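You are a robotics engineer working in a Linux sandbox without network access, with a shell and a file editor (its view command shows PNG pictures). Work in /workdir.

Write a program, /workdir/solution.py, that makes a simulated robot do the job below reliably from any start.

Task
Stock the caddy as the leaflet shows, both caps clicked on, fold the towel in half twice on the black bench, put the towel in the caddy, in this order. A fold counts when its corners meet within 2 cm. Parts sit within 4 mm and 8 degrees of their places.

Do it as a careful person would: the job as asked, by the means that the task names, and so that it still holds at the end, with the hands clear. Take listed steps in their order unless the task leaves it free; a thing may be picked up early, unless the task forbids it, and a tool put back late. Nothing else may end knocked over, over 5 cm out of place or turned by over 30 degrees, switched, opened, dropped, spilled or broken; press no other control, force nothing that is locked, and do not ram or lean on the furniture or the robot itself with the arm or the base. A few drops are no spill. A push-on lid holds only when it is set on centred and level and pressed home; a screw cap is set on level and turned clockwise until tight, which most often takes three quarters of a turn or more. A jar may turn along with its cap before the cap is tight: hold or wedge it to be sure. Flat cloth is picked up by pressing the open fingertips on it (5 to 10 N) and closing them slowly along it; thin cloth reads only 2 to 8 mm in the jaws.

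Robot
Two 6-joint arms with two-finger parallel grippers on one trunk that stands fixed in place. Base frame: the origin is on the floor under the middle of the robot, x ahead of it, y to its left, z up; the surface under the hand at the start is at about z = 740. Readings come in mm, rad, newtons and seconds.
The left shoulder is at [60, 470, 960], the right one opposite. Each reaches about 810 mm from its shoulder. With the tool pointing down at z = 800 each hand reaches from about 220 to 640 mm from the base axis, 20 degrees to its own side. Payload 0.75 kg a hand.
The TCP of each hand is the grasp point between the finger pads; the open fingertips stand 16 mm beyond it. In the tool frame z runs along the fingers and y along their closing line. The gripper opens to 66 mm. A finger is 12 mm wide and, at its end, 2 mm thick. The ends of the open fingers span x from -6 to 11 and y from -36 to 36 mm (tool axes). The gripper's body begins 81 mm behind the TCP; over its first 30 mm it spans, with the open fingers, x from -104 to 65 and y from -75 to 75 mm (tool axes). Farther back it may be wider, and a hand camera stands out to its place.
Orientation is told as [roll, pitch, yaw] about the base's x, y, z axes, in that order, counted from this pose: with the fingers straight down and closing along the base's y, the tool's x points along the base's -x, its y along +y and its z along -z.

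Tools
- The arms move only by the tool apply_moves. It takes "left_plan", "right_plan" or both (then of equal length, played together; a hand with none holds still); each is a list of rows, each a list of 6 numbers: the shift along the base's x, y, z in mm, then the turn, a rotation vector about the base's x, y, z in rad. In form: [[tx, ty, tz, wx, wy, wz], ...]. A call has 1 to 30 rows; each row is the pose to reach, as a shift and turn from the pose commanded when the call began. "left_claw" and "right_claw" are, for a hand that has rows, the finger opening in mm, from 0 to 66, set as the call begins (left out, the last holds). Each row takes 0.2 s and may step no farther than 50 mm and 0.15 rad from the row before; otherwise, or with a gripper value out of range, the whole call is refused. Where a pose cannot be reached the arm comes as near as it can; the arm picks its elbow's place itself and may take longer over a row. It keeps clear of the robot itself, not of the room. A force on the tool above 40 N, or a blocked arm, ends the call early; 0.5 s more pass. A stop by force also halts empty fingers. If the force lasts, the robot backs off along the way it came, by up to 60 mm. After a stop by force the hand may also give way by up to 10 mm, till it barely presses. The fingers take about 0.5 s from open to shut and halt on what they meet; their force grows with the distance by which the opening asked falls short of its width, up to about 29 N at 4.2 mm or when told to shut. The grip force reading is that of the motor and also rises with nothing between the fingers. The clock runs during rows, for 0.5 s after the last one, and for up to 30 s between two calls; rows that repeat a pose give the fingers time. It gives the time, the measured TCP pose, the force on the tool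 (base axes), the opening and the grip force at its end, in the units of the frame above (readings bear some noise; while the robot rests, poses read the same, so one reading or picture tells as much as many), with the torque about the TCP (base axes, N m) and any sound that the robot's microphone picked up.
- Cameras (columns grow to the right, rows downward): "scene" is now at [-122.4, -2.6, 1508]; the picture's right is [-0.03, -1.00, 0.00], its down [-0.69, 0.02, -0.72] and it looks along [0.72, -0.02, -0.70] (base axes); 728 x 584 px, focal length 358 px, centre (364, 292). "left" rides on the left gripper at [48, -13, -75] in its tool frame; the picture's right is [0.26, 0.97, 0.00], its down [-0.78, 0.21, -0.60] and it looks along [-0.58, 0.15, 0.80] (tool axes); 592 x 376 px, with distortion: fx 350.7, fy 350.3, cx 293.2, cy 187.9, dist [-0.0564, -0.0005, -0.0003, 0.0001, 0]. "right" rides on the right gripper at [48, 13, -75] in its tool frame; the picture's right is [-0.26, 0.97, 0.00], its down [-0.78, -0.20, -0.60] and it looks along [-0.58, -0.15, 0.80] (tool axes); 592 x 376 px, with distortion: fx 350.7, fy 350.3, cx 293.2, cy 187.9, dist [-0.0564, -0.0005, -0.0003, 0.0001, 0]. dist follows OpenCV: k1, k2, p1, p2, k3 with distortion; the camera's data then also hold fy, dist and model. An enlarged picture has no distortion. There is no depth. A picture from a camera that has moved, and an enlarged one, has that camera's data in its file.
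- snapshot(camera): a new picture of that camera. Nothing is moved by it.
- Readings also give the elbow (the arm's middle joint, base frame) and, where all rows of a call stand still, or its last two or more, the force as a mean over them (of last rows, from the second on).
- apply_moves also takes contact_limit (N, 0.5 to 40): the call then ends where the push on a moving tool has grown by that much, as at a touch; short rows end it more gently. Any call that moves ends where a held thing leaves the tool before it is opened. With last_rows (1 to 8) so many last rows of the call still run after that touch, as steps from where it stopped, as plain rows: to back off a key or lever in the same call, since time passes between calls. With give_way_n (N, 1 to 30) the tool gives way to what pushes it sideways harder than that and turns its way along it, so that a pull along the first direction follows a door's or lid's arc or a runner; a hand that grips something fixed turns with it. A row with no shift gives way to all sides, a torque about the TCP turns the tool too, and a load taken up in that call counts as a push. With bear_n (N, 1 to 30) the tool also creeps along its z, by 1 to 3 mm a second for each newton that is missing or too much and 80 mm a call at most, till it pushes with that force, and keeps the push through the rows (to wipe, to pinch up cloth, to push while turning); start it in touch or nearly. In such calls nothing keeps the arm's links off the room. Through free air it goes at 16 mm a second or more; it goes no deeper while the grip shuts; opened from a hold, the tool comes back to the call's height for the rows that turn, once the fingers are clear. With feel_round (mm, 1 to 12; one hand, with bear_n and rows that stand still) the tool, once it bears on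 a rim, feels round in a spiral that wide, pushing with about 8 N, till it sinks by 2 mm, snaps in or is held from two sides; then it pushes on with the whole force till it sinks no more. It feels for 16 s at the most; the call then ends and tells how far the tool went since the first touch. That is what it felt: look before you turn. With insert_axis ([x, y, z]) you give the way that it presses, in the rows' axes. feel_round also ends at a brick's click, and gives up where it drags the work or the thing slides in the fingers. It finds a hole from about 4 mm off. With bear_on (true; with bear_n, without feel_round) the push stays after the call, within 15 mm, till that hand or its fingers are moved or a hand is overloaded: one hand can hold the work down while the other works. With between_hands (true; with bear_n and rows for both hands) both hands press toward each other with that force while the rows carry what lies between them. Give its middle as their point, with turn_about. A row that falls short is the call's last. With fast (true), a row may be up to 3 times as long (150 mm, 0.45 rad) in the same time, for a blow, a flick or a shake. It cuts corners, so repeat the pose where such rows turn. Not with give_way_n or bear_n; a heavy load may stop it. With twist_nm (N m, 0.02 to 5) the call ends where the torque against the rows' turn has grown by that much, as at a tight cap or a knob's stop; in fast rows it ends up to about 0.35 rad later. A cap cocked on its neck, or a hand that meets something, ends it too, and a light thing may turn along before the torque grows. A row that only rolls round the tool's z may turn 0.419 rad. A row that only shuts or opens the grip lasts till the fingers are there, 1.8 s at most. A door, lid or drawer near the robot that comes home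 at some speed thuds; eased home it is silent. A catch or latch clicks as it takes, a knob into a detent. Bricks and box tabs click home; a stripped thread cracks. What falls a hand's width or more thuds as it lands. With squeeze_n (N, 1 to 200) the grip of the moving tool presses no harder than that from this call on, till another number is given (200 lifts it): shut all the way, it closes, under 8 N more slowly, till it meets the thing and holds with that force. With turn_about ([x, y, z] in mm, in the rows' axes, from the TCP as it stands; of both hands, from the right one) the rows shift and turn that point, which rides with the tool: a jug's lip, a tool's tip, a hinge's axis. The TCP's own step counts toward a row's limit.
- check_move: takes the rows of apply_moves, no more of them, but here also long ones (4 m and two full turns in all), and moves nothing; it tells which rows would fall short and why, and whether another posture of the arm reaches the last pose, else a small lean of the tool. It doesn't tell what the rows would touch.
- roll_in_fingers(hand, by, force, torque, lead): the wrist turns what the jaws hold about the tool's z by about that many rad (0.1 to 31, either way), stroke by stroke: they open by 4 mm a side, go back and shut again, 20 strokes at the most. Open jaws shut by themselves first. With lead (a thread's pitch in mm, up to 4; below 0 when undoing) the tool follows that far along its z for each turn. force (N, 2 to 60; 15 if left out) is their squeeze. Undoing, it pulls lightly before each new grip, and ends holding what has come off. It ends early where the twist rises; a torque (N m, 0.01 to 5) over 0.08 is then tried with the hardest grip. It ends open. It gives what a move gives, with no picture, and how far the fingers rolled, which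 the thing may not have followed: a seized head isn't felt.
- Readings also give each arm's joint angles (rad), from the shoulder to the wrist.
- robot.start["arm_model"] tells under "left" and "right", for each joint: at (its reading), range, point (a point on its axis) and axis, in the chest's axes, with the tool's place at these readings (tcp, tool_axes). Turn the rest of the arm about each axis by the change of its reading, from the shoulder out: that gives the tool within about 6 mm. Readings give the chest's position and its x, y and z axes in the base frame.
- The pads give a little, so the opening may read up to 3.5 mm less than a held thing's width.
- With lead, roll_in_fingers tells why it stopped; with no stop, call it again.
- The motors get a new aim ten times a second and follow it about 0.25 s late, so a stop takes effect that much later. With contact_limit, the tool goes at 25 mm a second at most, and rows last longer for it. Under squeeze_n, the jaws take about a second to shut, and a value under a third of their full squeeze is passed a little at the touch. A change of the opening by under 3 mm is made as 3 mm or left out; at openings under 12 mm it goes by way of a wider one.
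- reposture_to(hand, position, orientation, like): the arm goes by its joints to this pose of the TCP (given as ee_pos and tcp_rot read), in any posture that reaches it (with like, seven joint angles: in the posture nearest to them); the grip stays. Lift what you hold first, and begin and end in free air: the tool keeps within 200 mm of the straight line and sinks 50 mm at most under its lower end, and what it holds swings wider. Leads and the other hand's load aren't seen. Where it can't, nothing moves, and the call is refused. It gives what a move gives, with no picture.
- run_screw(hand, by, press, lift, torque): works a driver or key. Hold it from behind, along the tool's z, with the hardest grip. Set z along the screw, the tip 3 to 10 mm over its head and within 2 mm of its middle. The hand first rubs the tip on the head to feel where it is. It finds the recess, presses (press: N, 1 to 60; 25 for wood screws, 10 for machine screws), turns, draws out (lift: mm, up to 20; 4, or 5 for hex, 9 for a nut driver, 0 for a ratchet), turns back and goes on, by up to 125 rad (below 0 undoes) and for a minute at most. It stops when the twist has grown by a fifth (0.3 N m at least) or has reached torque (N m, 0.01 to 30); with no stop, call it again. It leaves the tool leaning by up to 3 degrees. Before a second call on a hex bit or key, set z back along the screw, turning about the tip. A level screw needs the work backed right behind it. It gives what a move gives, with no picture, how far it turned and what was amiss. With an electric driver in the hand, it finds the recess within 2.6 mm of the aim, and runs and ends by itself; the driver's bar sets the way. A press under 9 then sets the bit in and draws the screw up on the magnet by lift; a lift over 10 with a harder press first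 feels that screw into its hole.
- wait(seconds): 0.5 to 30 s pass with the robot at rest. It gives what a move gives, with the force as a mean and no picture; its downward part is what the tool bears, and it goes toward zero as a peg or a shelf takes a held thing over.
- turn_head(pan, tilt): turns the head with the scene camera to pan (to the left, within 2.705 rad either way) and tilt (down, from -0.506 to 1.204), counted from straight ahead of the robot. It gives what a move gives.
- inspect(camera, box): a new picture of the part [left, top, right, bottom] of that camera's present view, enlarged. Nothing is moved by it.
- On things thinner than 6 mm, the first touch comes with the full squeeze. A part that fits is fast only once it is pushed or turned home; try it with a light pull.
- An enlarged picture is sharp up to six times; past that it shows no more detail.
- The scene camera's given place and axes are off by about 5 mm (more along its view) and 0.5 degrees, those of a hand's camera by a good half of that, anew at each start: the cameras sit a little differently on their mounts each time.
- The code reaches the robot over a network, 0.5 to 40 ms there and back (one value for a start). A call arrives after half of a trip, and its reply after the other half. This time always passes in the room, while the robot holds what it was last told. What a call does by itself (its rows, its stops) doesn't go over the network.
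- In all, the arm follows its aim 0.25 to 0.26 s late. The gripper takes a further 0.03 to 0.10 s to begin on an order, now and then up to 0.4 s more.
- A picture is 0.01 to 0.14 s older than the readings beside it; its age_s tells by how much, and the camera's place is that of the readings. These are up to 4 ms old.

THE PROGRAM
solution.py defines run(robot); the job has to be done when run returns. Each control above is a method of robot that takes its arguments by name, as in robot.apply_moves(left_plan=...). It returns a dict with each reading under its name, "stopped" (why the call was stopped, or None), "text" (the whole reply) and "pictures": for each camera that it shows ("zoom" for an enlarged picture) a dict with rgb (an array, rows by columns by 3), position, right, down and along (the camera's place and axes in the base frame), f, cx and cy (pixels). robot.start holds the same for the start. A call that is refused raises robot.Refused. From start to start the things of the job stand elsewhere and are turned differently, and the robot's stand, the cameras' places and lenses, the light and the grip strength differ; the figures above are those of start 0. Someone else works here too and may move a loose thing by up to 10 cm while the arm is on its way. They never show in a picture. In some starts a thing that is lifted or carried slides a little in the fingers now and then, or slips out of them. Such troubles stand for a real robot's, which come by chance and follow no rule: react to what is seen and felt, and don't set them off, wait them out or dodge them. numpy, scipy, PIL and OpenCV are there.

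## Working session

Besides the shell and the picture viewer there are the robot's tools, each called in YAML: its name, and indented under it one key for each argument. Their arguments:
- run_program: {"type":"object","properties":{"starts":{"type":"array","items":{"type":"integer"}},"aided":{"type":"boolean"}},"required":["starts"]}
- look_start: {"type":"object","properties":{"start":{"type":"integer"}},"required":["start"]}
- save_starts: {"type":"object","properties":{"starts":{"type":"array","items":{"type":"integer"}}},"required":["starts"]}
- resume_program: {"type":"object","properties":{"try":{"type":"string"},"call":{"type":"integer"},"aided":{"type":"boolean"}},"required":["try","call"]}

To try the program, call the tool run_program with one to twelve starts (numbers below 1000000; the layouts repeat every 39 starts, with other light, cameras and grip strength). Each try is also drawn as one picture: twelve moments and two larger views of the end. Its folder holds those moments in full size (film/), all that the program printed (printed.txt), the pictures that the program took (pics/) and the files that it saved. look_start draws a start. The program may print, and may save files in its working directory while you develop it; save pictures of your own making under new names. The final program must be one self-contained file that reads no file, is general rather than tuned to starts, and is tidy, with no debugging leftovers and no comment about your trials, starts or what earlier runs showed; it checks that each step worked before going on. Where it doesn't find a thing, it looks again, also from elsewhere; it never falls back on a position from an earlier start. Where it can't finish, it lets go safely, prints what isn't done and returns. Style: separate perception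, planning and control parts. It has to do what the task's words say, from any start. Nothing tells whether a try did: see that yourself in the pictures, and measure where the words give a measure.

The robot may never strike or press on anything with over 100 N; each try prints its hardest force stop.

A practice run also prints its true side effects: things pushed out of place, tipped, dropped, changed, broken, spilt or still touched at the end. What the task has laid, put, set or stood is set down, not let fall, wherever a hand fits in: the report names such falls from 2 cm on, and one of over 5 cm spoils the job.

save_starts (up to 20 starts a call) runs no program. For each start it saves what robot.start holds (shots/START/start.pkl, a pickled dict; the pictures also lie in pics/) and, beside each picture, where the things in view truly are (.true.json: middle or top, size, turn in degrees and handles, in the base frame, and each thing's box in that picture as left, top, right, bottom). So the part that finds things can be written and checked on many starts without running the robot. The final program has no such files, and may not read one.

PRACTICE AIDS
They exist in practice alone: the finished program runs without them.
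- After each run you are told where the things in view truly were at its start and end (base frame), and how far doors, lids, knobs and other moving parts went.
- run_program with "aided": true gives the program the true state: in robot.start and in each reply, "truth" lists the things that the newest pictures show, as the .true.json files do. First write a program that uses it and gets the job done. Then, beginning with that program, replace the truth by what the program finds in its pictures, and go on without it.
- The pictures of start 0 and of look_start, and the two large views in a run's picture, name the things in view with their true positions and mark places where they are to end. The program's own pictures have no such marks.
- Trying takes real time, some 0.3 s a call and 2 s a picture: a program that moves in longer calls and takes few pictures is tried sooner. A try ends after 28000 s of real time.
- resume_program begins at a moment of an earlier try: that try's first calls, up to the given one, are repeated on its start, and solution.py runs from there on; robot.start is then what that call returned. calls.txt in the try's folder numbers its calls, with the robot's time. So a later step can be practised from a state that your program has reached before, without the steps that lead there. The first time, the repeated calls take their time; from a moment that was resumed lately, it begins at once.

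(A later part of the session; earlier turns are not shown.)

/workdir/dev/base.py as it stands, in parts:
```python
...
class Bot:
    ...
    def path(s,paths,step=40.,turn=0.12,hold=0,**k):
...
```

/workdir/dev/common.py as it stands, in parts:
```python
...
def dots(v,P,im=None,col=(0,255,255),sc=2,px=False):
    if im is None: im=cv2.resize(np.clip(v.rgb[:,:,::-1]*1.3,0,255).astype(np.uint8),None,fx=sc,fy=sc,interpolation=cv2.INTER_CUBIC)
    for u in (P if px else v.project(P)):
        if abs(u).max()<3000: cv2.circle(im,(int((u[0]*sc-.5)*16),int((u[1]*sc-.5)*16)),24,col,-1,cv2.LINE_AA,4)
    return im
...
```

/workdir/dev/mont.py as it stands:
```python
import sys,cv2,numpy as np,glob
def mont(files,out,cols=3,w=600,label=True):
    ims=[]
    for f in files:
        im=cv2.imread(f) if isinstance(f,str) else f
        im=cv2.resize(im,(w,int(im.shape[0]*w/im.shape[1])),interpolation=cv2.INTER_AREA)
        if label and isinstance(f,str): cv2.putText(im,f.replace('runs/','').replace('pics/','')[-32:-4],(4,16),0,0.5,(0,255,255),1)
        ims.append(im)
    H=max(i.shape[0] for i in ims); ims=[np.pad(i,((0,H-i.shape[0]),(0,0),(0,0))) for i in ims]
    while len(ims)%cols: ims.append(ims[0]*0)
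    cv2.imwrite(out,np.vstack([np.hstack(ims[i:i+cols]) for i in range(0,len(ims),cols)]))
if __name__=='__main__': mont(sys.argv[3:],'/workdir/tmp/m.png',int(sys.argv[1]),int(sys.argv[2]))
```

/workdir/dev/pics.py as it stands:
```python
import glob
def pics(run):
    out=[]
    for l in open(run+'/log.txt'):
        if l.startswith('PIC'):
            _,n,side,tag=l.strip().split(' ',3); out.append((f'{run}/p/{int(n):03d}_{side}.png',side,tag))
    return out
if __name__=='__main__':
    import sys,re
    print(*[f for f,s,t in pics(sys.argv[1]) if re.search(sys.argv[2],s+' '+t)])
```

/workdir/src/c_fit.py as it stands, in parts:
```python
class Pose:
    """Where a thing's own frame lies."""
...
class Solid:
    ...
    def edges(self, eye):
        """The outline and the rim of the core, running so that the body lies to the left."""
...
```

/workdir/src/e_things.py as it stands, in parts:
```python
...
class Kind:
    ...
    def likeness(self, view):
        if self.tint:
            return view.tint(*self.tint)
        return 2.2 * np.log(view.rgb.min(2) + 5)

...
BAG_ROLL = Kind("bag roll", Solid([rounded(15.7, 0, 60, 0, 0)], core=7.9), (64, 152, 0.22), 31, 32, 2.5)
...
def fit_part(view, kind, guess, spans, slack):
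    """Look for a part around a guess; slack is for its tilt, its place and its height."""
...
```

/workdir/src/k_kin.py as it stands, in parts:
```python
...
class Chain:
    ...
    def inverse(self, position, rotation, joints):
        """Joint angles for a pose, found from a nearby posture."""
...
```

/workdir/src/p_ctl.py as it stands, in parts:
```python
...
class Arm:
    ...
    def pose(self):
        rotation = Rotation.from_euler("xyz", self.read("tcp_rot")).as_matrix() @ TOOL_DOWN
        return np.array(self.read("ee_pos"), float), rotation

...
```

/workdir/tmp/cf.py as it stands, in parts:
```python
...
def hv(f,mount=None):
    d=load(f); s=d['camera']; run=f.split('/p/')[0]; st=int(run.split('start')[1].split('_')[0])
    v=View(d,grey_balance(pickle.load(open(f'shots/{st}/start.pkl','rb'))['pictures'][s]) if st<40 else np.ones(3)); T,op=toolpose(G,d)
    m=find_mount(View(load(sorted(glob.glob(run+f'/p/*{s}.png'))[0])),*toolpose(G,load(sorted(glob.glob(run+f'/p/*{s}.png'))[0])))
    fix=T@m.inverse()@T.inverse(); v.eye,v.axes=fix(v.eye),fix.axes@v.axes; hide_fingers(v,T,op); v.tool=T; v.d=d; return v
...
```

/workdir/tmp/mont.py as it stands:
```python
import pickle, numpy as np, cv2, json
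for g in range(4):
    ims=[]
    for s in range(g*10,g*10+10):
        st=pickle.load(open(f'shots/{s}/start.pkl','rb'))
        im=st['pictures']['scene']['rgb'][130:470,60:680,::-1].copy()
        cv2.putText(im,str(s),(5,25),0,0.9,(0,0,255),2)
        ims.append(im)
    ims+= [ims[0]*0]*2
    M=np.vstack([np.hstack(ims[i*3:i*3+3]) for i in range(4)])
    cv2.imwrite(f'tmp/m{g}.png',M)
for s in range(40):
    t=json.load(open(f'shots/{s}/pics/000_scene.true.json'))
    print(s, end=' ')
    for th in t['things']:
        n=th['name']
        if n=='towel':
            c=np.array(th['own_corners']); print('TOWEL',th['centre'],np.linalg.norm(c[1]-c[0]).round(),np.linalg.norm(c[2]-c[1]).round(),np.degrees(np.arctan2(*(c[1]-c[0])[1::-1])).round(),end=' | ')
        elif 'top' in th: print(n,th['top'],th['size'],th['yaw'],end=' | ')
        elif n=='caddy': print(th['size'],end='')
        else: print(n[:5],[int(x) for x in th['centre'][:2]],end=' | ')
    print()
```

```bash
cd /workdir; cat src/r_cloth.py src/s_job.py src/x_v.py; cat dev/res.sh dev/pm.sh dev/stage.py; cat tmp/a5.py tmp/cf.py
```

```text
TOWEL_LENGTH, TOWEL_WIDTH = 402.0, 297.0
TOWEL_SIZES = [(410, 305), (410, 148), (210, 160)]


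class Pinch:
    """A way to take up cloth: the opening, the push, the fingers' tilt toward the cloth, how far in from
    the edge the inner finger stands, how far the hand goes inward as it shuts, and the least it then holds."""

    def __init__(self, opening, force, tilt, reach, sweep, least):
        self.opening, self.force, self.tilt = opening, force, tilt
        self.reach, self.sweep, self.least = reach, sweep, least


RIDGE_PINCH = Pinch(54, 9, 0.0, 0, 0, 1.5)
END_PINCH = Pinch(60, 12, 0.105, 46, 0, 5.5)
STACK_PINCH = Pinch(66, 12, 0.26, 48, 28, 7.5)
P = dict(off=0, y=150, inset=67, twist=0, back=4, gain=1.45, side=-3, arc=65, late=52, low=30, at=62, release=26, tilt=-25, cock=None, rel=None, stroke=0, open=40, rise=0, high=130, mid=10, end=30, pn=6, f1t=0.26, f1z=12, f1s=22)  # dev


class Folder:
    """Folds the towel and lays it in the tray."""

    def __init__(self, rig, eyes, hands, stocker):
        self.rig, self.eyes, self.hands, self.stocker = rig, eyes, hands, stocker
        self.known = self.turned = self.stowed = False
        self.folds = 0
        self.holding = set()

    def see(self):
        """The towel, as the scene camera sees it from close; its area tells how often it is folded."""
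        self.hands.park(*self.rig.arms.values())
        rough = Towel(self.stocker.bench_view())
        folds = int(np.clip(np.round(np.log2(TOWEL_LENGTH * TOWEL_WIDTH / rough.area)), 0, 2))
        view = self.eyes.scene(rough.outline.min(0) - [45, 45, 30], rough.outline.max(0) + [45, 45, 30])
        towel = Towel(view, 2 ** folds)
        dev_towel(towel)  # dev
        return towel, folds

    def guide(self, paths, speed, **options):
        """Lead the fingertips through waypoints."""
        self.rig.travel({arm: [(tips - fingertip(axes), axes) for tips, axes in path] for arm, path in paths.items()},
                        speed, **options)

    def hover(self, spots, opening):
        """Bring the open fingertips to rest just over spots on the towel."""
        targets = {arm: (tips + 13 * UP - fingertip(axes), axes) for arm, (tips, axes) in spots.items()}
        paths = {}
        for arm, (position, axes) in targets.items():
            here, now = arm.pose()
            paths[arm] = [(here + max(0.0, position[2] + 25 - here[2]) * UP, now),
                          (position + np.clip(here[2] - position[2], 25, 60) * UP, axes), (position, axes)]
        self.rig.travel(paths,
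                        **{f"{arm.side}_claw": float(opening) for arm in spots})
        self.rig.settle(targets, 2.0, 2)

    def edge_by_hand(self, arm, edge, outward, layers):
        """A point of the towel's edge that the arm expects here, as its camera finds it."""
        found = Towel(self.eyes.hand(arm), layers).edge(edge, outward, span=24)
        dev_log("edge", arm.side, found, "d", (found - edge) @ outward)  # dev
        return found

    def corrections(self, edges, layers):
        """Hover over edges, each a point, its outward direction and the hand's yaw; tells how far off they are."""
        self.hover({arm: (point + 2 * UP, arm.chain.reaching(point + 40 * UP, yaw)) for arm, (point, _, yaw) in edges.items()}, 40)
        return {arm: (self.edge_by_hand(arm, point, outward, layers) - point) * [1, 1, 0]
                for arm, (point, outward, _) in edges.items()}

    def pinch(self, spots, way, inward=np.zeros(3)):
        """Press the fingertips on the spots below them and shut them slowly."""
        rig, arms = self.rig, list(spots)
        pressing = {"bear_n": way.force, "insert_axis": DOWN}
        rig.settle({arm: (tips + 10 * UP - fingertip(axes), axes) for arm, (tips, axes) in spots.items()}, 1.5, 3)
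        self.guide({arm: [spot] for arm, spot in spots.items()}, 60)
        rig.stay(arms, 5, **pressing)
        dev_log("pressed", *[arm.pose()[0] + fingertip(axes) - tips for arm, (tips, axes) in spots.items()]); self.pe = [arm.pose()[0] + fingertip(axes) - tips for arm, (tips, axes) in spots.items()]  # dev
        rig.send({arm: [(arm.aim[0] + inward * way.sweep * row / 8, arm.aim[1]) for row in range(1, 9)] for arm in arms},
                 squeeze_n=6, **pressing, **{f"{arm.side}_claw": 0.0 for arm in arms})
        self.holding.update(arms)
        rig.claw(arms, 0, 2, squeeze_n=200, **pressing)
        grips = {arm: arm.pose()[0] + fingertip(axes) for arm, (_, axes) in spots.items()}
        self.guide({arm: [(grips[arm] + 25 * UP + 8 * inward, axes)] for arm, (_, axes) in spots.items()}, 60)
        dev_log("RES op", *[arm.opening for arm in arms])  # dev
        if min(arm.opening for arm in arms) < way.least:
            self.guide({arm: [(grips[arm] + 8 * UP, axes)] for arm, (_, axes) in spots.items()}, 60)
            raise Failure("the fingers did not catch the towel")
        for arm in arms:
            rig.anchor(arm)

    def take_edge(self, arm, edge, outward, layers, way):
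        """Pinch up all layers at a point of the edge, one finger on the bench; gives that point as the arm reads it."""
        yaw = heading(outward) + np.pi / 2
        yaw += np.pi * (np.cos(yaw - arm.chain.outward(edge)) < 0)
        tilt = turn(way.tilt * np.cross(UP, outward))

        def spot(edge):
            tips = at_height(edge - outward * (way.reach - way.opening / 2 * np.cos(way.tilt)),
                             BENCH + max(way.opening / 2 * np.sin(way.tilt), 4.5 * layers))
            return tips, arm.chain.leaning(tips, yaw, tilt)

        self.hover({arm: spot(edge)}, way.opening)
        edge = self.edge_by_hand(arm, edge, outward, layers)
        self.pinch({arm: spot(edge)}, way, -outward)
        return edge

    def release(self, arms, opening, outward, sweep, rise=0.0):
        """Open the fingers and stroke the pinched cloth flat with the inner one as they leave."""
        self.rig.claw(arms, opening, 2)
        self.holding.clear()
        steps = [sweep * outward, (sweep + 12) * outward + 25 * UP] if sweep else [25 * UP]
        self.rig.travel({arm: [(arm.pose()[0] + step, arm.pose()[1]) for step in steps] for arm in arms}, 110)
        self.rig.travel({arm: [(arm.pose()[0] + 35 * UP, arm.pose()[1])] for arm in arms}, 110,
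                        **{f"{arm.side}_claw": 60.0 for arm in arms})
        self.hands.park(*arms)

    def drop(self, arm):
        """Let go of the cloth, if the hand has it, from low down."""
        position, axes = arm.pose()
        if arm in self.holding:
            self.holding.remove(arm)
            self.rig.move(arm, at_height(position, min(position[2], BENCH + 60)), speed=80)
            self.rig.claw([arm], 44, 2)

    def fold_lengthwise(self, towel):
        """Lift the towel by its middle line with both hands, and lay it down doubled."""
        arms = list(self.rig.arms.values())
        front = min(towel.corner(-1, 1)[0], towel.corner(-1, -1)[0], self.stocker.caddy(-TRAY_HALF[0] * along(0))[0] - 8)
        crest = vec(max(370.0, front + 20), P["y"], BENCH + P["f1z"])
        inward = {arm: -SIDES[arm.side] * towel.left for arm in arms}
        handy = 1 if towel.middle[0] < 413 else -1
        hems = {arm: towel.edge(towel.corner(handy, SIDES[arm.side]) + 30 * inward[arm], handy * towel.ahead) for arm in arms}
        shifts = self.corrections({arm: (arm.offset(hems[arm]), handy * towel.ahead, heading(inward[arm])) for arm in arms}, 1)
        dev_log("RES sh", *[round(s[0], 1) for s in shifts.values()])  # dev
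        edges, spots, paths = {}, {}, {}
        for arm in arms:
            side = SIDES[arm.side]
            middle = towel.edge((towel.corner(1, side) + towel.corner(-1, side)) / 2, -inward[arm])
            edges[arm] = middle + arm.offset(hems[arm]) - hems[arm] + shifts[arm] + P["off"] * towel.ahead
            tips = at_height(edges[arm] + 16 * inward[arm], towel.top + 1)
            spots[arm] = tips, arm.chain.leaning(tips, heading(inward[arm]))
        self.hover(spots, RIDGE_PINCH.opening)
        for arm, (tips, axes) in spots.items():
            found = self.edge_by_hand(arm, edges[arm], SIDES[arm.side] * towel.left, 1)
            spots[arm] = tips + (found - edges[arm]) * [1, 1, 0], axes
        self.pinch(spots, RIDGE_PINCH)
        for arm, (tips, axes) in spots.items():
            side = SIDES[arm.side]
            end = at_height(arm.offset(crest + [0, side * (TOWEL_LENGTH / 2 - 17), 0]), crest[2])
            paths[arm] = [(at_height(tips, 900), arm.chain.leaning(at_height(tips, 900), heading(-side * towel.left)))]
            for share in np.linspace(0, 1, 12):
                tips = end + [155 * (1 - share), 0, 145 * (1 - share) ** 1.25]
                paths[arm].append((tips, arm.chain.leaning(tips, -side * np.pi / 2, turn([0, -0.44 - P["f1t"] * share, 0]))))
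        self.guide({arm: path[:2] for arm, path in paths.items()}, 120)
        self.guide({arm: path[2:] for arm, path in paths.items()}, 80)
        self.release(arms, 24, -along(0), P["f1s"])

    def fold_across(self, strip):
        """Carry the strip's left end over onto its right end."""
        arm, way = self.rig.left, END_PINCH
        hems = [strip.edge(strip.corner(1, side) - 35 * side * strip.left, strip.ahead) for side in (1, -1)]
        left = unit(hems[0] - hems[1])
        ahead = np.cross(left, UP)
        moving, lying = (strip.edge(hem + 35 * side * left - P["inset"] * ahead, side * left) for hem, side in zip(hems, (1, -1)))

        def sounded(hem, end):
            shift = self.corrections({arm: (arm.offset(hem), ahead, heading(-left))}, 2)[arm]
            dev_log("RES sh", round(shift[0], 1))  # dev
            return end + arm.offset(hem) - hem + shift

        goal = sounded(hems[1], lying)
        goal = goal + self.corrections({arm: (goal, -left, heading(ahead))}, 2)[arm]
        landing = arm.chain.reaching(at_height(goal + 65 * left, BENCH + 50), heading(ahead) + np.radians(P["twist"]))
        self.take_edge(arm, sounded(hems[0], moving), left, 2, way)
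        rest = Towel(self.eyes.around(lying, 130, 10), 2)
        drawn = rest.edge(lying, -left, 20) - lying
        moved = P["gain"] * drawn + rest.edge(hems[1] + drawn, ahead) - (hems[1] + drawn) + ahead * (self.pe[0] @ ahead)
        b0 = dev_corners()[1]  # dev
        position, axes = arm.pose()
        start, end = position + fingertip(axes), at_height(goal + moved + (way.reach + P["back"]) * left + P["side"] * ahead, BENCH + P["low"])
        swing = turn_of(landing @ axes.T)
        path = [(at_height(start + share * (end - start),
                           np.interp(share, [0, 0.15, 0.6, 1], [start[2], BENCH + P["arc"], BENCH + P["arc"], BENCH + P["late"]])),
                 turn(share * swing) @ axes) for share in np.linspace(0.05, 1, 20)]
        self.guide({arm: path}, 100)
        self.eyes.hand(arm); dev_log("PICL", self.rig.calls)  # dev
        b1 = b0  # dev
        self.rig.settle({arm: (path[-1][0] - fingertip(landing), landing)}, 1.5, 2)
        self.guide({arm: [(end, landing)]}, 60)
        err = arm.pose()[0] + fingertip(landing) - end  # dev
        self.release([arm], 44, -left, 30)
        self.eyes.around(lying, 110, 10); dev_log("RES mv", drawn[1].round(), moved[0].round(), "sl", (dev_corners()[1] - b1)[:2].round(), "pe", self.pe[0][:2].round(), "le", err[:2].round())  # dev

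    def swivel(self, stack, angle):
        """Press on the folded towel and turn it where it lies."""
        arm, pressing = self.rig.left, {"bear_n": P["pn"], "insert_axis": DOWN}
        tips = at_height(arm.offset(stack.middle), stack.top)
        axes = tool_axes(arm.chain.outward(tips) - angle / 2)
        self.hover({arm: (tips, axes)}, 60)
        self.guide({arm: [(tips, axes)]}, 60)
        self.rig.stay([arm], 5, **pressing)
        for _ in range(2):
            position, axes = arm.aim
            self.rig.send({arm: [(position, turn(share * angle / 2 * UP) @ axes) for share in np.linspace(0, 1, 17)[1:]]}, **pressing)
        self.rig.move(arm, arm.pose()[0] + 40 * UP)
        self.hands.park(arm)

    def stow(self, stack):
        """Take the folded towel by its closed end and draw it over the rim into the tray."""
        arm, way, tray = self.stocker.arm, STACK_PINCH, self.stocker.caddy_by_arm()
        outward, drawn = -stack.left, -tray.axes[:, 1]
        edge = stack.edge((stack.corner(1, -1) + stack.corner(-1, -1)) / 2 + (P["at"] - 75) * stack.ahead, outward)
        self.take_edge(arm, arm.offset(edge), outward, 4, way)
        position, axes = arm.pose()
        start = position + fingertip(axes)
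        dev_zoom(self.rig, [start + [150, 250, -40], start - [150, 100, -50]]); dev_log("PICA", self.rig.calls)  # dev
        last = TRAY_HALF[1] - P["end"]

        def over(far, height, tilt):
            return (at_height(tray.origin + far * drawn + (P["at"] - 75) * tray.axes[:, 0], BENCH + height),
                    turn(np.radians(tilt) * np.cross(UP, drawn)) @ tool_axes(heading(tray.axes[:, 0])))

        cock = P["tilt"] if P["cock"] is None else P["cock"]
        rel = cock if P["rel"] is None else P["rel"]
        path = [(at_height(start + 40 * outward, BENCH + 45), axes), over(-170, P["high"], P["tilt"]), over(P["mid"], P["high"], P["tilt"]),
                over(last - 12, 42, cock), over(last, TRAY_FLOOR + P["release"], cock), over(last, TRAY_FLOOR + P["release"], rel)]
        self.guide({arm: path[:3]}, 110)
        dev_zoom(self.rig, [tray.origin + [150, 300, 0], tray.origin - [150, 130, -150]]); dev_log("PICH", self.rig.calls)  # dev
        self.guide({arm: path[3:]}, 80)
        dev_zoom(self.rig, [tray.origin + [150, 300, 0], tray.origin - [150, 130, -150]]); dev_log("PICB", self.rig.calls)  # dev
        self.release([arm], P["open"], drawn, P["stroke"], P["rise"])

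    def advance(self):
        """One step toward the folded towel in the tray, and a look at what came of it."""
        self.stocker.track_caddy()
        towel, folds = self.see()
        if folds == 0:
            self.fold_lengthwise(towel)
        elif folds == 1:
            self.fold_across(towel)
        elif not self.turned:
            self.swivel(towel, np.pi)
            self.turned = True
        else:
            self.stow(towel)
        towel, folds = self.see()
        if folds == 2 and self.turned and not self.stowed and towel.middle[1] > -200: dev_rep("W", self.rig, True)  # dev
        inside = np.abs(self.stocker.caddy.inverse()(towel.outline)[:, :2]) < TRAY_HALF + 22
        self.stowed = folds == 2 and inside.all(1).mean() > 0.9
        dev_log("RES is", round(towel.length), round(towel.width))  # dev
        if not np.allclose([towel.length, towel.width], TOWEL_SIZES[folds], atol=35):
            raise Failure(f"the towel measures {towel.length:.0f} by {towel.width:.0f} mm")
        self.folds = folds


class Job:
    """The whole task; each step is checked, and tried again where it went wrong."""

    def __init__(self, robot):
        self.troubles = (Failure, robot.Refused)
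        self.rig = Rig(robot)
        self.eyes = Eyes(self.rig)
        self.hands = Hands(self.rig, self.eyes)
        self.stocker = Stocker(self.rig, self.eyes, self.hands)
        self.folder = Folder(self.rig, self.eyes, self.hands, self.stocker)

    def prepare(self):
        """Find the things, and show each hand camera its fingers against the bright towel."""
        for arm in self.rig.arms.values():
            self.rig.anchor(arm)
        self.stocker.survey()
        towel = self.stocker.towel
        for arm in self.rig.arms.values():
            position = towel.middle + 90 * SIDES[arm.side] * towel.left - 60 * towel.ahead + 130 * UP
            lean = max(0.0, arm.chain.least_lean(position) + 0.1)
            self.rig.travel({arm: [(position, tool_axes(arm.chain.outward(position) / 2, lean))]})
            self.eyes.hand(arm)
            self.hands.park(arm)
        self.folder.known = True

    def free_hands(self):
        """Set down whatever is held, and take the hands out of the way."""
        for arm in self.rig.arms.values():
            for step in (self.stocker.put_aside, self.folder.drop, self.hands.park):
                try:
                    step(arm)
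                except self.troubles as trouble:
                    dev_log("RES FREE", str(trouble)[:70])  # dev
                    print(f"While freeing the {arm.side} hand: {trouble}")

    def keep_at(self, step, is_done, setbacks):
        """Repeat a step till its work is seen to be done; tells whether it is."""
        for _ in range(setbacks + 5):
            try:
                step()
            except self.troubles as trouble:
                print(f"Setback: {trouble}")
                dev_log("RES FAIL", self.rig.calls, str(trouble)[:70]); dev_bench(self.rig)  # dev
                self.free_hands()
                setbacks -= 1
            if is_done() or setbacks < 0:
                break
        return is_done()

    def do(self):
        """Work through the task in its order; gives what is left undone."""
        stocker, folder = self.stocker, self.folder
        steps = [("finding the things", self.prepare, lambda: folder.known, 2)]
        steps += [(seat.name, lambda seat=seat: stocker.advance(seat), lambda seat=seat: seat in stocker.filled, 5) for seat in LEAFLET]
        steps += [("the towel's first fold", folder.advance, lambda: folder.folds >= 1, 3),
                  ("the towel's second fold", folder.advance, lambda: folder.folds >= 2, 3),
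                  ("the towel in the caddy", folder.advance, lambda: folder.stowed, 3)]
        while steps and self.keep_at(*steps[0][1:]):
            dev_step(steps[0][0], self)  # dev
            steps.pop(0)
        self.free_hands()
        return [step[0] for step in steps]


def run(robot):
    dev_variant()  # dev
    undone = Job(robot).do()
    dev_log("RES undone", len(undone))  # dev
    print("Not done: " + "; ".join(undone) + "." if undone else "The caddy is stocked and the folded towel lies in it.")
B={}
S=[{},{'high':115},{'high':145},{'tilt':-10},{'mid':-20},{'mid':35},{'high':115,'tilt':-10},{'high':145,'tilt':-10},{'tilt':-35},{'high':160},{'STACK.reach':54},{'at':75}]
F=[{'y':150,'f1z':7},{'y':175,'f1z':7},{'y':175,'f1z':4}]
VARS=[{**F[i%3],**s} for i,s in enumerate(S)]
#!/bin/bash
# usage: res.sh runprefix [pattern]
cd /workdir/runs; for d in ${1}_*; do echo "$(grep -h VARIANT $d/log.txt | awk '{printf "%02d",$2}') $d $(grep -hE "^(${2:-RES})" $d/log.txt | sed 's/RES//; s/\.0\b//g; s/, /,/g' | tr '\n' '|')"; done | sort
#!/bin/bash
# dev/pm.sh RUN TAG out [cols width] : montage of zooms logged with TAG, ordered by variant
cd /workdir
for d in runs/$1_*; do v=$(grep -m1 VARIANT $d/log.txt | awk '{printf "%02d",$2}'); for n in $(grep "^$2" $d/log.txt | awk '{printf "%03d\n",$2}'); do echo $v $(ls $d/p/${n}_*.png); done; done | sort -s -k1,1 | cut -d' ' -f2 > tmp/l
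python3 dev/mont.py ${4:-4} ${5:-400} $(cat tmp/l); cp tmp/m.png tmp/$3.png
import sys,glob,json,re,numpy as np
np.set_printoptions(precision=0,suppress=True,linewidth=200)
run=sys.argv[1]; tags=sys.argv[2:]
out=[]
for d in glob.glob(f'/workdir/runs/{run}_*'):
    L=open(d+'/log.txt').read(); v=int(re.search(r'VARIANT (\d+)',L).group(1)); s=f'{v:02d}'
    for t in tags:
        for m in re.finditer(r'^'+t+r' (\d+)',L,re.M):
            f=glob.glob(d+f'/p/{int(m.group(1)):03d}_*.json')
            T=[x for x in json.load(open(f[0]))['truth'] if x['name']=='towel']
            if not T: s+=f' | {t} none'; continue
            C=np.array(T[0]['own_corners']); s+=f' | {t} b{C[1].round().astype(int).tolist()} '+str((C-C[1])[[2,3,0]].round().astype(int).tolist()).replace(', ',',')
    out.append(s)
print('\n'.join(sorted(out)))
import sys; sys.path.insert(0,'/workdir/tmp')
from cf import *
ims=[]
for f,g in [('037_start5/p/215_left',(775,286,743)),('037_start5/p/223_left',(763,208,743)),('037_start32/p/215_right',(304.7,-5.2,745.5)),('037_start26/p/242_right',(336,3,750))]:
    v=hv('runs/'+f+'.png'); s=fit_part(v,BAG_ROLL,Pose(g),(20,20,4),(0.04,8,6)); print(s.foot,s.share,s.contrast,s.seen)
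    im=dots(v,s.pose(BAG_ROLL.solid.edges(s.pose.inverse()(v.eye))[:,:3]),col=(0,0,255)); ims.append(im)
    m=cv2.resize(np.uint8(255*BAG_ROLL.likeness(v)),None,fx=2,fy=2); ims.append(cv2.merge([m,m,m]))
mont(ims,'tmp/m.png',4,480)
import sys; sys.path.insert(0,'dev')
from common import *
G=src('a_geom','b_view','c_fit','d_hand','e_things'); globals().update(G)
def hv(f,mount=None):
    d=load(f); s=d['camera']; run=f.split('/p/')[0]; st=int(run.split('start')[1].split('_')[0])
    v=View(d,grey_balance(pickle.load(open(f'shots/{st}/start.pkl','rb'))['pictures'][s]) if st<40 else np.ones(3)); T,op=toolpose(G,d)
    m=find_mount(View(load(sorted(glob.glob(run+f'/p/*{s}.png'))[0])),*toolpose(G,load(sorted(glob.glob(run+f'/p/*{s}.png'))[0])))
    fix=T@m.inverse()@T.inverse(); v.eye,v.axes=fix(v.eye),fix.axes@v.axes; hide_fingers(v,T,op); v.tool=T; v.d=d; return v
if __name__=='__main__':
  ims=[]
  for f,g in [('runs/027_start10/p/017_right.png',(408,-409)),('runs/027_start23/p/017_right.png',(411,-384))]:
    v=hv(f); s=fit_caddy(v,[],Pose([*g,740]),THICK_PEG,36,(.06,.06,12,8)); print(s.foot,s.share)
    ims.append(dots(v,s.pose(caddy_edges(s.pose.inverse()(v.eye),[])[:,:3])))
  mont(ims,'tmp/m.png',2,950)
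```

```bash
cd /workdir; grep -n -E "bag roll|FAIL" runs/037_start5/log.txt | cut -c1-220 | head -40; ls runs/037_start5/p | awk -F_ '$1>=205 && $1<=260' | grep png | tr '\n' ' '
```

```text
8:survey blue tape [568.9, 229.6, 740.0] 0.22 brush [426.6, 258.5, 740.0] 0.81 cap [579.9, 334.4, 740.0] 0.69 cap [355.9, 316.1, 740.0] 0.66 red tape [416.5, 411.3, 740.0] 0.8 bag roll [767.8, 293.3, 740.0] 0.46
16:survey blue tape [569.0, 229.4, 740.0] 0.2 brush [426.6, 258.3, 740.0] 0.79 cap [579.9, 334.3, 740.0] 0.69 cap [355.9, 316.0, 740.0] 0.67 red tape [416.5, 411.3, 740.0] 0.83 bag roll [767.9, 293.3, 740.0] 0.47
48:survey blue tape [569.1, 230.0, 740.0] 0.21 brush [378.3, 24.2, 746.0] 0.86 cap [580.0, 334.4, 740.0] 0.71 cap [355.9, 316.1, 740.0] 0.66 red tape [416.4, 411.3, 740.0] 0.81 bag roll [767.9, 293.3, 740.0] 0.47
94:survey blue tape [569.0, 229.6, 740.0] 0.22 brush [594.5, -284.4, 770.0] 0.86 cap [579.9, 334.3, 740.0] 0.69 cap [355.9, 316.1, 740.0] 0.66 red tape [416.5, 411.3, 740.0] 0.81 bag roll [767.9, 293.3, 740.0] 0.47
97:survey blue tape [569.0, 229.3, 740.0] 0.2 cap [579.9, 334.3, 740.0] 0.69 cap [355.9, 316.1, 740.0] 0.69 red tape [416.4, 411.3, 740.0] 0.81 bag roll [767.9, 293.3, 740.0] 0.46
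125:survey blue tape [568.9, 229.6, 740.0] 0.2 cap [579.9, 334.4, 740.0] 0.7 cap [355.9, 316.1, 740.0] 0.66 red tape [382.6, 10.3, 746.0] 0.66 bag roll [767.9, 293.3, 740.0] 0.47
167:survey blue tape [568.9, 229.7, 740.0] 0.21 cap [580.0, 334.4, 740.0] 0.71 cap [355.9, 316.0, 740.0] 0.67 red tape [617.2, -366.8, 770.0] 0.54 bag roll [767.9, 293.3, 740.0] 0.46
170:survey blue tape [568.8, 229.9, 740.0] 0.19 cap [580.0, 334.4, 740.0] 0.71 cap [355.9, 316.1, 740.0] 0.69 bag roll [767.9, 293.3, 740.0] 0.47
185:survey blue tape [542.2, 284.5, 740.0] 0.7 cap [355.8, 316.0, 740.0] 0.67 cap [579.8, 334.0, 740.0] 0.57 bag roll [767.9, 293.3, 740.0] 0.47
219:survey blue tape [380.9, 10.5, 746.0] 0.57 cap [580.0, 334.4, 740.0] 0.71 cap [355.9, 316.1, 740.0] 0.67 bag roll [768.0, 293.3, 740.0] 0.47
296:survey cap [580.0, 334.4, 740.0] 0.71 cap [355.9, 316.0, 740.0] 0.66 bag roll [767.9, 293.3, 740.0] 0.46
299:survey cap [579.9, 334.5, 740.0] 0.71 cap [355.9, 316.1, 740.0] 0.69 bag roll [767.9, 293.3, 740.0] 0.46
300:scene bag roll [767.8, 293.5, 740.0] d [-0.12, 0.13, -0.0] q 0.86 1.0 96 tilt 0.7 ERR [-11.21, 4.48, -0.0] 0
301:grasp left bag roll [767.8, 293.5, 740.0] yaw -0.25 lean 0.96 shift 0.0
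303:below bag roll [775.7, 286.2, 750.9] d [0.3, 0.55, 7.63] q 0.63 0.46 79 tilt 2.4 ERR [-2.33, -1.76, 10.9] 0
306:below bag roll [749.3, 264.6, 743.3] d [-26.4, -21.6, -3.0] q 0.28 0.0 61 tilt 0.5 ERR [-18.7, 50.6, 3.3] 0
307:below bag roll [812.9, 187.3, 749.2] d [37.3, -99.0, 2.9] q 0.67 0.33 58 tilt 2.4 ERR [44.9, -26.7, 9.2] 0
308:RES FAIL 217 the bag roll is not where it was
312:survey cap [580.0, 334.4, 740.0] 0.71 cap [355.9, 316.1, 740.0] 0.67 bag roll [757.4, 219.3, 740.0] 0.35
313:scene bag roll [757.3, 219.4, 740.0] d [-0.13, 0.1, -0.0] q 0.8 1.0 96 tilt 0.8 ERR [-10.75, 5.36, 0.0] 0
314:grasp left bag roll [757.3, 219.4, 740.0] yaw -0.35 lean 1.08 shift 0.0
316:below bag roll [763.2, 208.4, 748.8] d [-1.24, -1.45, 5.94] q 0.51 0.43 75 tilt 2.5 ERR [-4.81, -5.64, 8.84] 0
317:RES FAIL 224 the bag roll is not where it was
321:survey cap [579.9, 334.4, 740.0] 0.71 cap [355.9, 316.0, 740.0] 0.67 bag roll [757.4, 219.3, 740.0] 0.35
322:scene bag roll [757.2, 219.3, 740.0] d [-0.15, 0.06, -0.0] q 0.79 1.0 96 tilt 0.8 ERR [-10.77, 5.35, 0.0] 0
323:grasp left bag roll [757.2, 219.3, 740.0] yaw -0.35 lean 1.08 shift 0.0
325:below bag roll [762.9, 208.1, 750.1] d [-1.51, -1.7, 7.2] q 0.55 0.43 75 tilt 2.5 ERR [-5.1, -5.89, 10.1] 0
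326:RES FAIL 231 the bag roll is not where it was
330:survey cap [579.9, 334.5, 740.0] 0.72 cap [355.9, 316.0, 740.0] 0.66 bag roll [755.4, 218.8, 740.0] 0.33
331:scene bag roll [757.3, 219.6, 740.0] d [1.94, 0.73, -0.0] q 0.8 1.0 96 tilt 0.9 ERR [-10.71, 5.55, 0.01] 0
332:grasp left bag roll [757.3, 219.6, 740.0] yaw -0.35 lean 1.08 shift 0.0
334:below bag roll [763.3, 208.4, 744.5] d [-1.15, -1.6, 1.63] q 0.58 0.41 73 tilt 2.5 ERR [-4.68, -5.59, 4.53] 0
335:RES FAIL 238 the bag roll is not where it was
339:survey cap [580.0, 334.5, 740.0] 0.72 cap [355.9, 316.0, 740.0] 0.68 bag roll [753.6, 218.2, 740.0] 0.3
340:scene bag roll [757.3, 219.6, 740.0] d [3.75, 1.32, -0.0] q 0.8 1.0 96 tilt 0.9 ERR [-10.66, 5.56, 0.0] 0
341:grasp left bag roll [757.3, 219.6, 740.0] yaw -0.35 lean 1.08 shift 0.0
343:below bag roll [762.8, 208.5, 743.6] d [-1.74, -1.54, 0.73] q 0.58 0.39 72 tilt 2.6 ERR [-5.22, -5.52, 3.63] 0
344:RES FAIL 245 the bag roll is not where it was
348:survey cap [579.9, 334.5, 740.0] 0.71 cap [355.9, 316.1, 740.0] 0.69 bag roll [757.3, 219.3, 740.0] 0.35
349:scene bag roll [757.3, 219.4, 740.0] d [-0.05, 0.08, -0.0] q 0.82 1.0 96 tilt 0.8 ERR [-10.73, 5.36, 0.01] 0
205_right.png 208_zoom.png 209_zoom.png 210_zoom.png 211_zoom.png 212_zoom.png 213_zoom.png 215_left.png 217_left.png 218_zoom.png 220_zoom.png 221_zoom.png 222_zoom.png 224_left.png 225_zoom.png 227_zoom.png 228_zoom.png 229_zoom.png 231_left.png 232_zoom.png 234_zoom.png 235_zoom.png 236_zoom.png 238_left.png 239_zoom.png 241_zoom.png 242_zoom.png 243_zoom.png 245_left.png 246_zoom.png 248_zoom.png 249_zoom.png 250_zoom.png 252_left.png 253_zoom.png 
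```

```bash
cd /workdir; cat > tmp/a5.py <<'E'
import sys; sys.path.insert(0,'/workdir/tmp')
from cf import *
ims=[]
for f,g in [('037_start5/p/215_left',(775,286,743)),('037_start5/p/224_left',(763,208,743)),('037_start32/p/215_right',(304.7,-5.2,745.5)),('037_start26/p/242_right',(336,3,750))]:
    v=hv('runs/'+f+'.png'); s=fit_part(v,BAG_ROLL,Pose(g),(20,20,4),(0.04,8,6)); print(s.foot,s.share,s.contrast,s.seen)
    im=dots(v,s.pose(BAG_ROLL.solid.edges(s.pose.inverse()(v.eye))[:,:3]),col=(0,0,255)); ims.append(im)
    m=cv2.resize(np.uint8(255*BAG_ROLL.likeness(v)),None,fx=2,fy=2); ims.append(cv2.merge([m,m,m]))
mont(ims,'tmp/m.png',2,800)
E
python3 tmp/a5.py; cat dev/common.py
```

```text
[775.35 286.11 749.84] 0.5769230769230769 0.45569620253164556 78
[763.26 208.34 749.14] 0.52 0.42649017333984374 75
[313.1   -0.32 741.67] 0.5280898876404494 0.8112454360790466 89
[339.31  -0.6  748.63] 0.6 0.7105393886566163 80
import sys,json,glob,re,pickle,time
sys.path.insert(0,'/workdir/dev')
from mont import mont
from pics import pics
import numpy as np,cv2
np.set_printoptions(precision=2,suppress=True,linewidth=200)
def src(*names):
    g={}
    for n in names: exec(compile(open(f'/workdir/src/{n}.py').read(),n,'exec'),g)
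    g.setdefault('dev_log',lambda *a:None)
    return g
def load(f):
    d=json.load(open(f[:-4]+'.json')); d['rgb']=cv2.imread(f)[:,:,::-1].copy(); return d
def dots(v,P,im=None,col=(0,255,255),sc=2,px=False):
    if im is None: im=cv2.resize(np.clip(v.rgb[:,:,::-1]*1.3,0,255).astype(np.uint8),None,fx=sc,fy=sc,interpolation=cv2.INTER_CUBIC)
    for u in (P if px else v.project(P)):
        if abs(u).max()<3000: cv2.circle(im,(int((u[0]*sc-.5)*16),int((u[1]*sc-.5)*16)),24,col,-1,cv2.LINE_AA,4)
    return im
def toolpose(g,d,s=None):
    s=s or d['camera']; rd=d['readings']; return g['Pose'](rd[s+'_ee_pos'],g['Rotation'].from_euler('xyz',rd[s+'_tcp_rot']).as_matrix()@g['TOOL_DOWN']),rd[s+'_opening']
_cal={}
def hview(g,f):
    run=f.split('/p/')[0]; d=load(f); s=d['camera']; st=int(run.split('start')[1].split('_')[0])
    if (run,s) not in _cal:
        try: S=pickle.load(open(f'/workdir/shots/{st}/start.pkl','rb')); bal=g['grey_balance'](S['pictures'][s])
        except Exception: bal=g['grey_balance'](d)
        m=None
        if s!='scene':
            for f2,side,tag in pics(run):
                if side==s and m is None: d2=load(f2); m=g['find_mount'](g['View'](d2),*toolpose(g,d2))
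        _cal[run,s]=bal,m
    bal,m=_cal[run,s]; v=g['View'](d,bal)
    if s!='scene':
        T,op=toolpose(g,d); fix=T@m.inverse()@T.inverse(); v.eye,v.axes=fix(v.eye),fix.axes@v.axes; g['hide_fingers'](v,T,op); v.tool=T
    v.d=d; v.file=f
    return v
```

View /workdir/tmp/m.png

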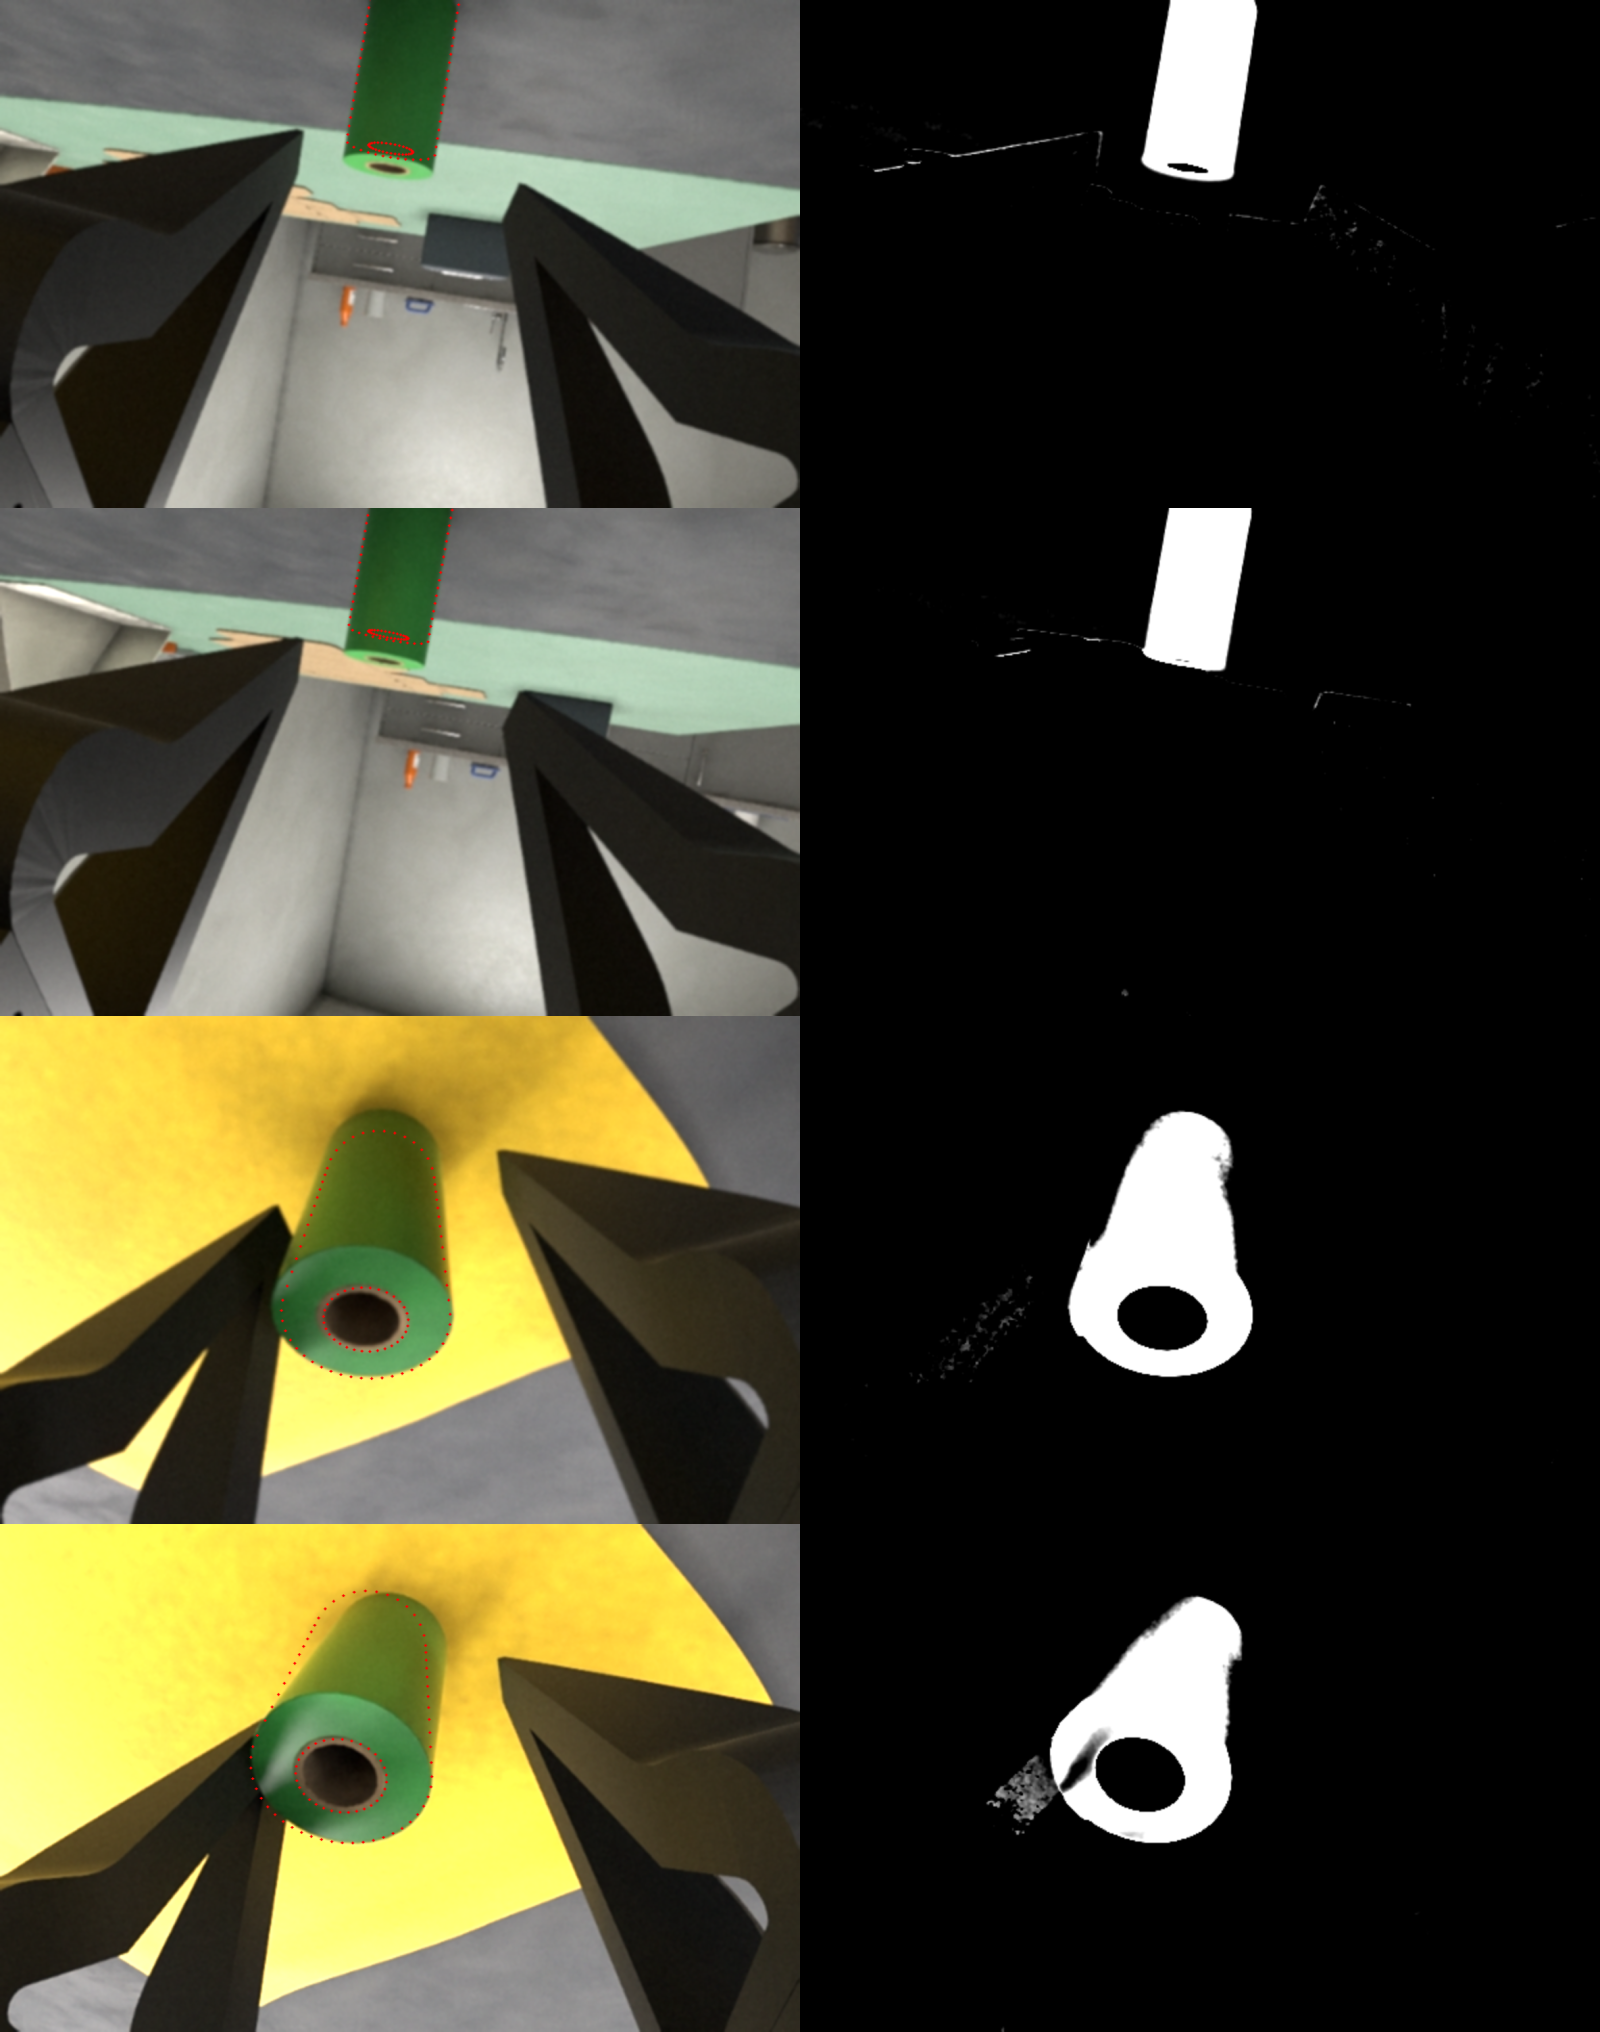

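```bash
cd /workdir; for s in 32 26; do echo == $s; grep -E "^(sight|below|grasp|let go|held|skew|RES FAIL)" runs/037_start$s/log.txt | grep -E "bag|skew|FAIL" | cut -c1-200 | head -16; done
```

```text
== 32
skew [-3.21, -3.54, 3.38] caddy [360.6, -427.5, 742.6]
grasp left bag roll [402.6, 222.3, 740.0] yaw -0.62 lean 0.0 shift 0.0
below bag roll [405.3, 228.0, 740.6] d [1.0, 3.47, 1.54] q 0.99 1.0 96 tilt 2.5 ERR [1.33, 5.01, 0.6] 0
below bag roll [404.9, 227.8, 739.9] d [-0.47, -0.22, -0.7] q 0.99 1.0 96 tilt 2.5 ERR [0.86, 4.79, -0.09] 0
sight bag roll [404.1, 225.8, 739.5] d [-0.73, -2.04, -0.37] q 1.0 1.0 96 tilt 2.3 ERR [0.13, 2.75, -0.46] 0
held bag roll [-0.5, 0.4, 48.0] d [-1.68, 0.39, -0.16] dax [-0.16, -1.2, 0.01] q 0.9 1.0 72 true [310.0, 1.0, 766.0] 1
let go bag roll [310.9, 6.6, 742.6] d [0.15, 0.11, -0.32] q 0.88 0.98 96 tilt 2.8 ERR [2.88, 2.64, -2.42] 0
grasp right bag roll [304.1, 5.3, 746.0] yaw 1.08 lean 0.0 shift 0.0
below bag roll [303.7, -4.5, 746.2] d [-4.44, 0.44, -0.13] q 0.96 0.71 96 tilt 3.4 ERR [-4.35, -8.46, 1.19] 0
below bag roll [304.7, -5.2, 745.5] d [1.08, -0.75, -0.64] q 0.96 0.72 96 tilt 3.4 ERR [-3.26, -9.21, 0.55] 0
sight bag roll [313.1, -0.3, 741.8] d [8.33, 4.94, -3.73] q 0.52 0.81 89 tilt 1.3 ERR [5.06, -4.27, -3.19] 0
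RES FAIL 215 the bag roll is not where it was
grasp right bag roll [304.1, 5.3, 746.0] yaw 1.08 lean 0.0 shift 0.0
below bag roll [303.7, -4.9, 746.1] d [-4.39, 0.02, -0.26] q 0.96 0.71 96 tilt 3.3 ERR [-4.29, -8.89, 1.06] 0
below bag roll [304.8, -5.4, 745.2] d [1.13, -0.47, -0.9] q 0.98 0.72 96 tilt 3.2 ERR [-3.17, -9.36, 0.16] 0
sight bag roll [314.9, -2.3, 741.5] d [10.02, 3.06, -3.67] q 0.57 0.84 87 tilt 1.8 ERR [6.86, -6.3, -3.51] 0
== 26
skew [-7.33, 0.51, 4.17] caddy [410.5, -426.0, 742.5]
grasp left bag roll [422.8, 255.0, 740.0] yaw -0.51 lean 0.0 shift 0.0
below bag roll [418.4, 264.9, 742.9] d [-0.7, -2.82, 0.49] q 0.99 1.0 96 tilt 2.0 ERR [-3.56, -4.07, 2.91] 0
below bag roll [418.3, 265.5, 742.5] d [-0.14, 0.53, -0.39] q 0.99 1.0 96 tilt 1.9 ERR [-3.7, -3.54, 2.53] 0
sight bag roll [419.4, 267.1, 742.1] d [1.06, 1.6, -0.46] q 1.0 0.98 87 tilt 1.8 ERR [-2.64, -1.93, 2.07] 0
held bag roll [2.6, -1.0, 48.1] d [0.48, -1.02, 0.19] dax [0.22, 1.4, 0.01] q 0.96 1.0 76 true [345.0, -7.0, 758.0] 2
let go bag roll [343.6, -6.5, 749.7] d [3.33, 1.4, 0.95] q 1.0 0.93 85 tilt 2.6 ERR [-3.37, -1.5, 4.74] 0
grasp right bag roll [348.2, -15.6, 746.0] yaw 1.04 lean 0.0 shift 0.0
below bag roll [335.1, 4.5, 749.9] d [-2.97, 3.26, -0.15] q 0.81 0.77 96 tilt 2.7 ERR [-11.94, 9.53, 4.87] 0
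below bag roll [335.5, 3.5, 749.1] d [0.43, -1.02, -0.76] q 0.75 0.78 96 tilt 3.2 ERR [-11.51, 8.51, 4.12] 0
sight bag roll [338.9, -0.5, 749.0] d [3.37, -3.99, -0.12] q 0.68 0.75 76 tilt 2.6 ERR [-8.14, 3.53, 3.99] 0
sight bag roll [336.1, 3.0, 750.0] d [-2.77, 3.47, 1.0] q 1.0 0.78 89 tilt 7.1 ERR [-10.91, 6.99, 4.99] 0
sight bag roll [339.2, -0.6, 748.6] d [3.13, -3.57, -1.41] q 0.6 0.71 80 tilt 1.7 ERR [-7.78, 3.42, 3.58] 0
RES FAIL 242 the bag roll is not where it was
grasp right bag roll [347.5, -15.0, 746.0] yaw 1.04 lean 0.0 shift 0.0
below bag roll [334.0, 4.2, 750.0] d [-3.29, 2.28, -0.01] q 0.81 0.76 96 tilt 2.1 ERR [-12.98, 8.15, 5.01] 0
```

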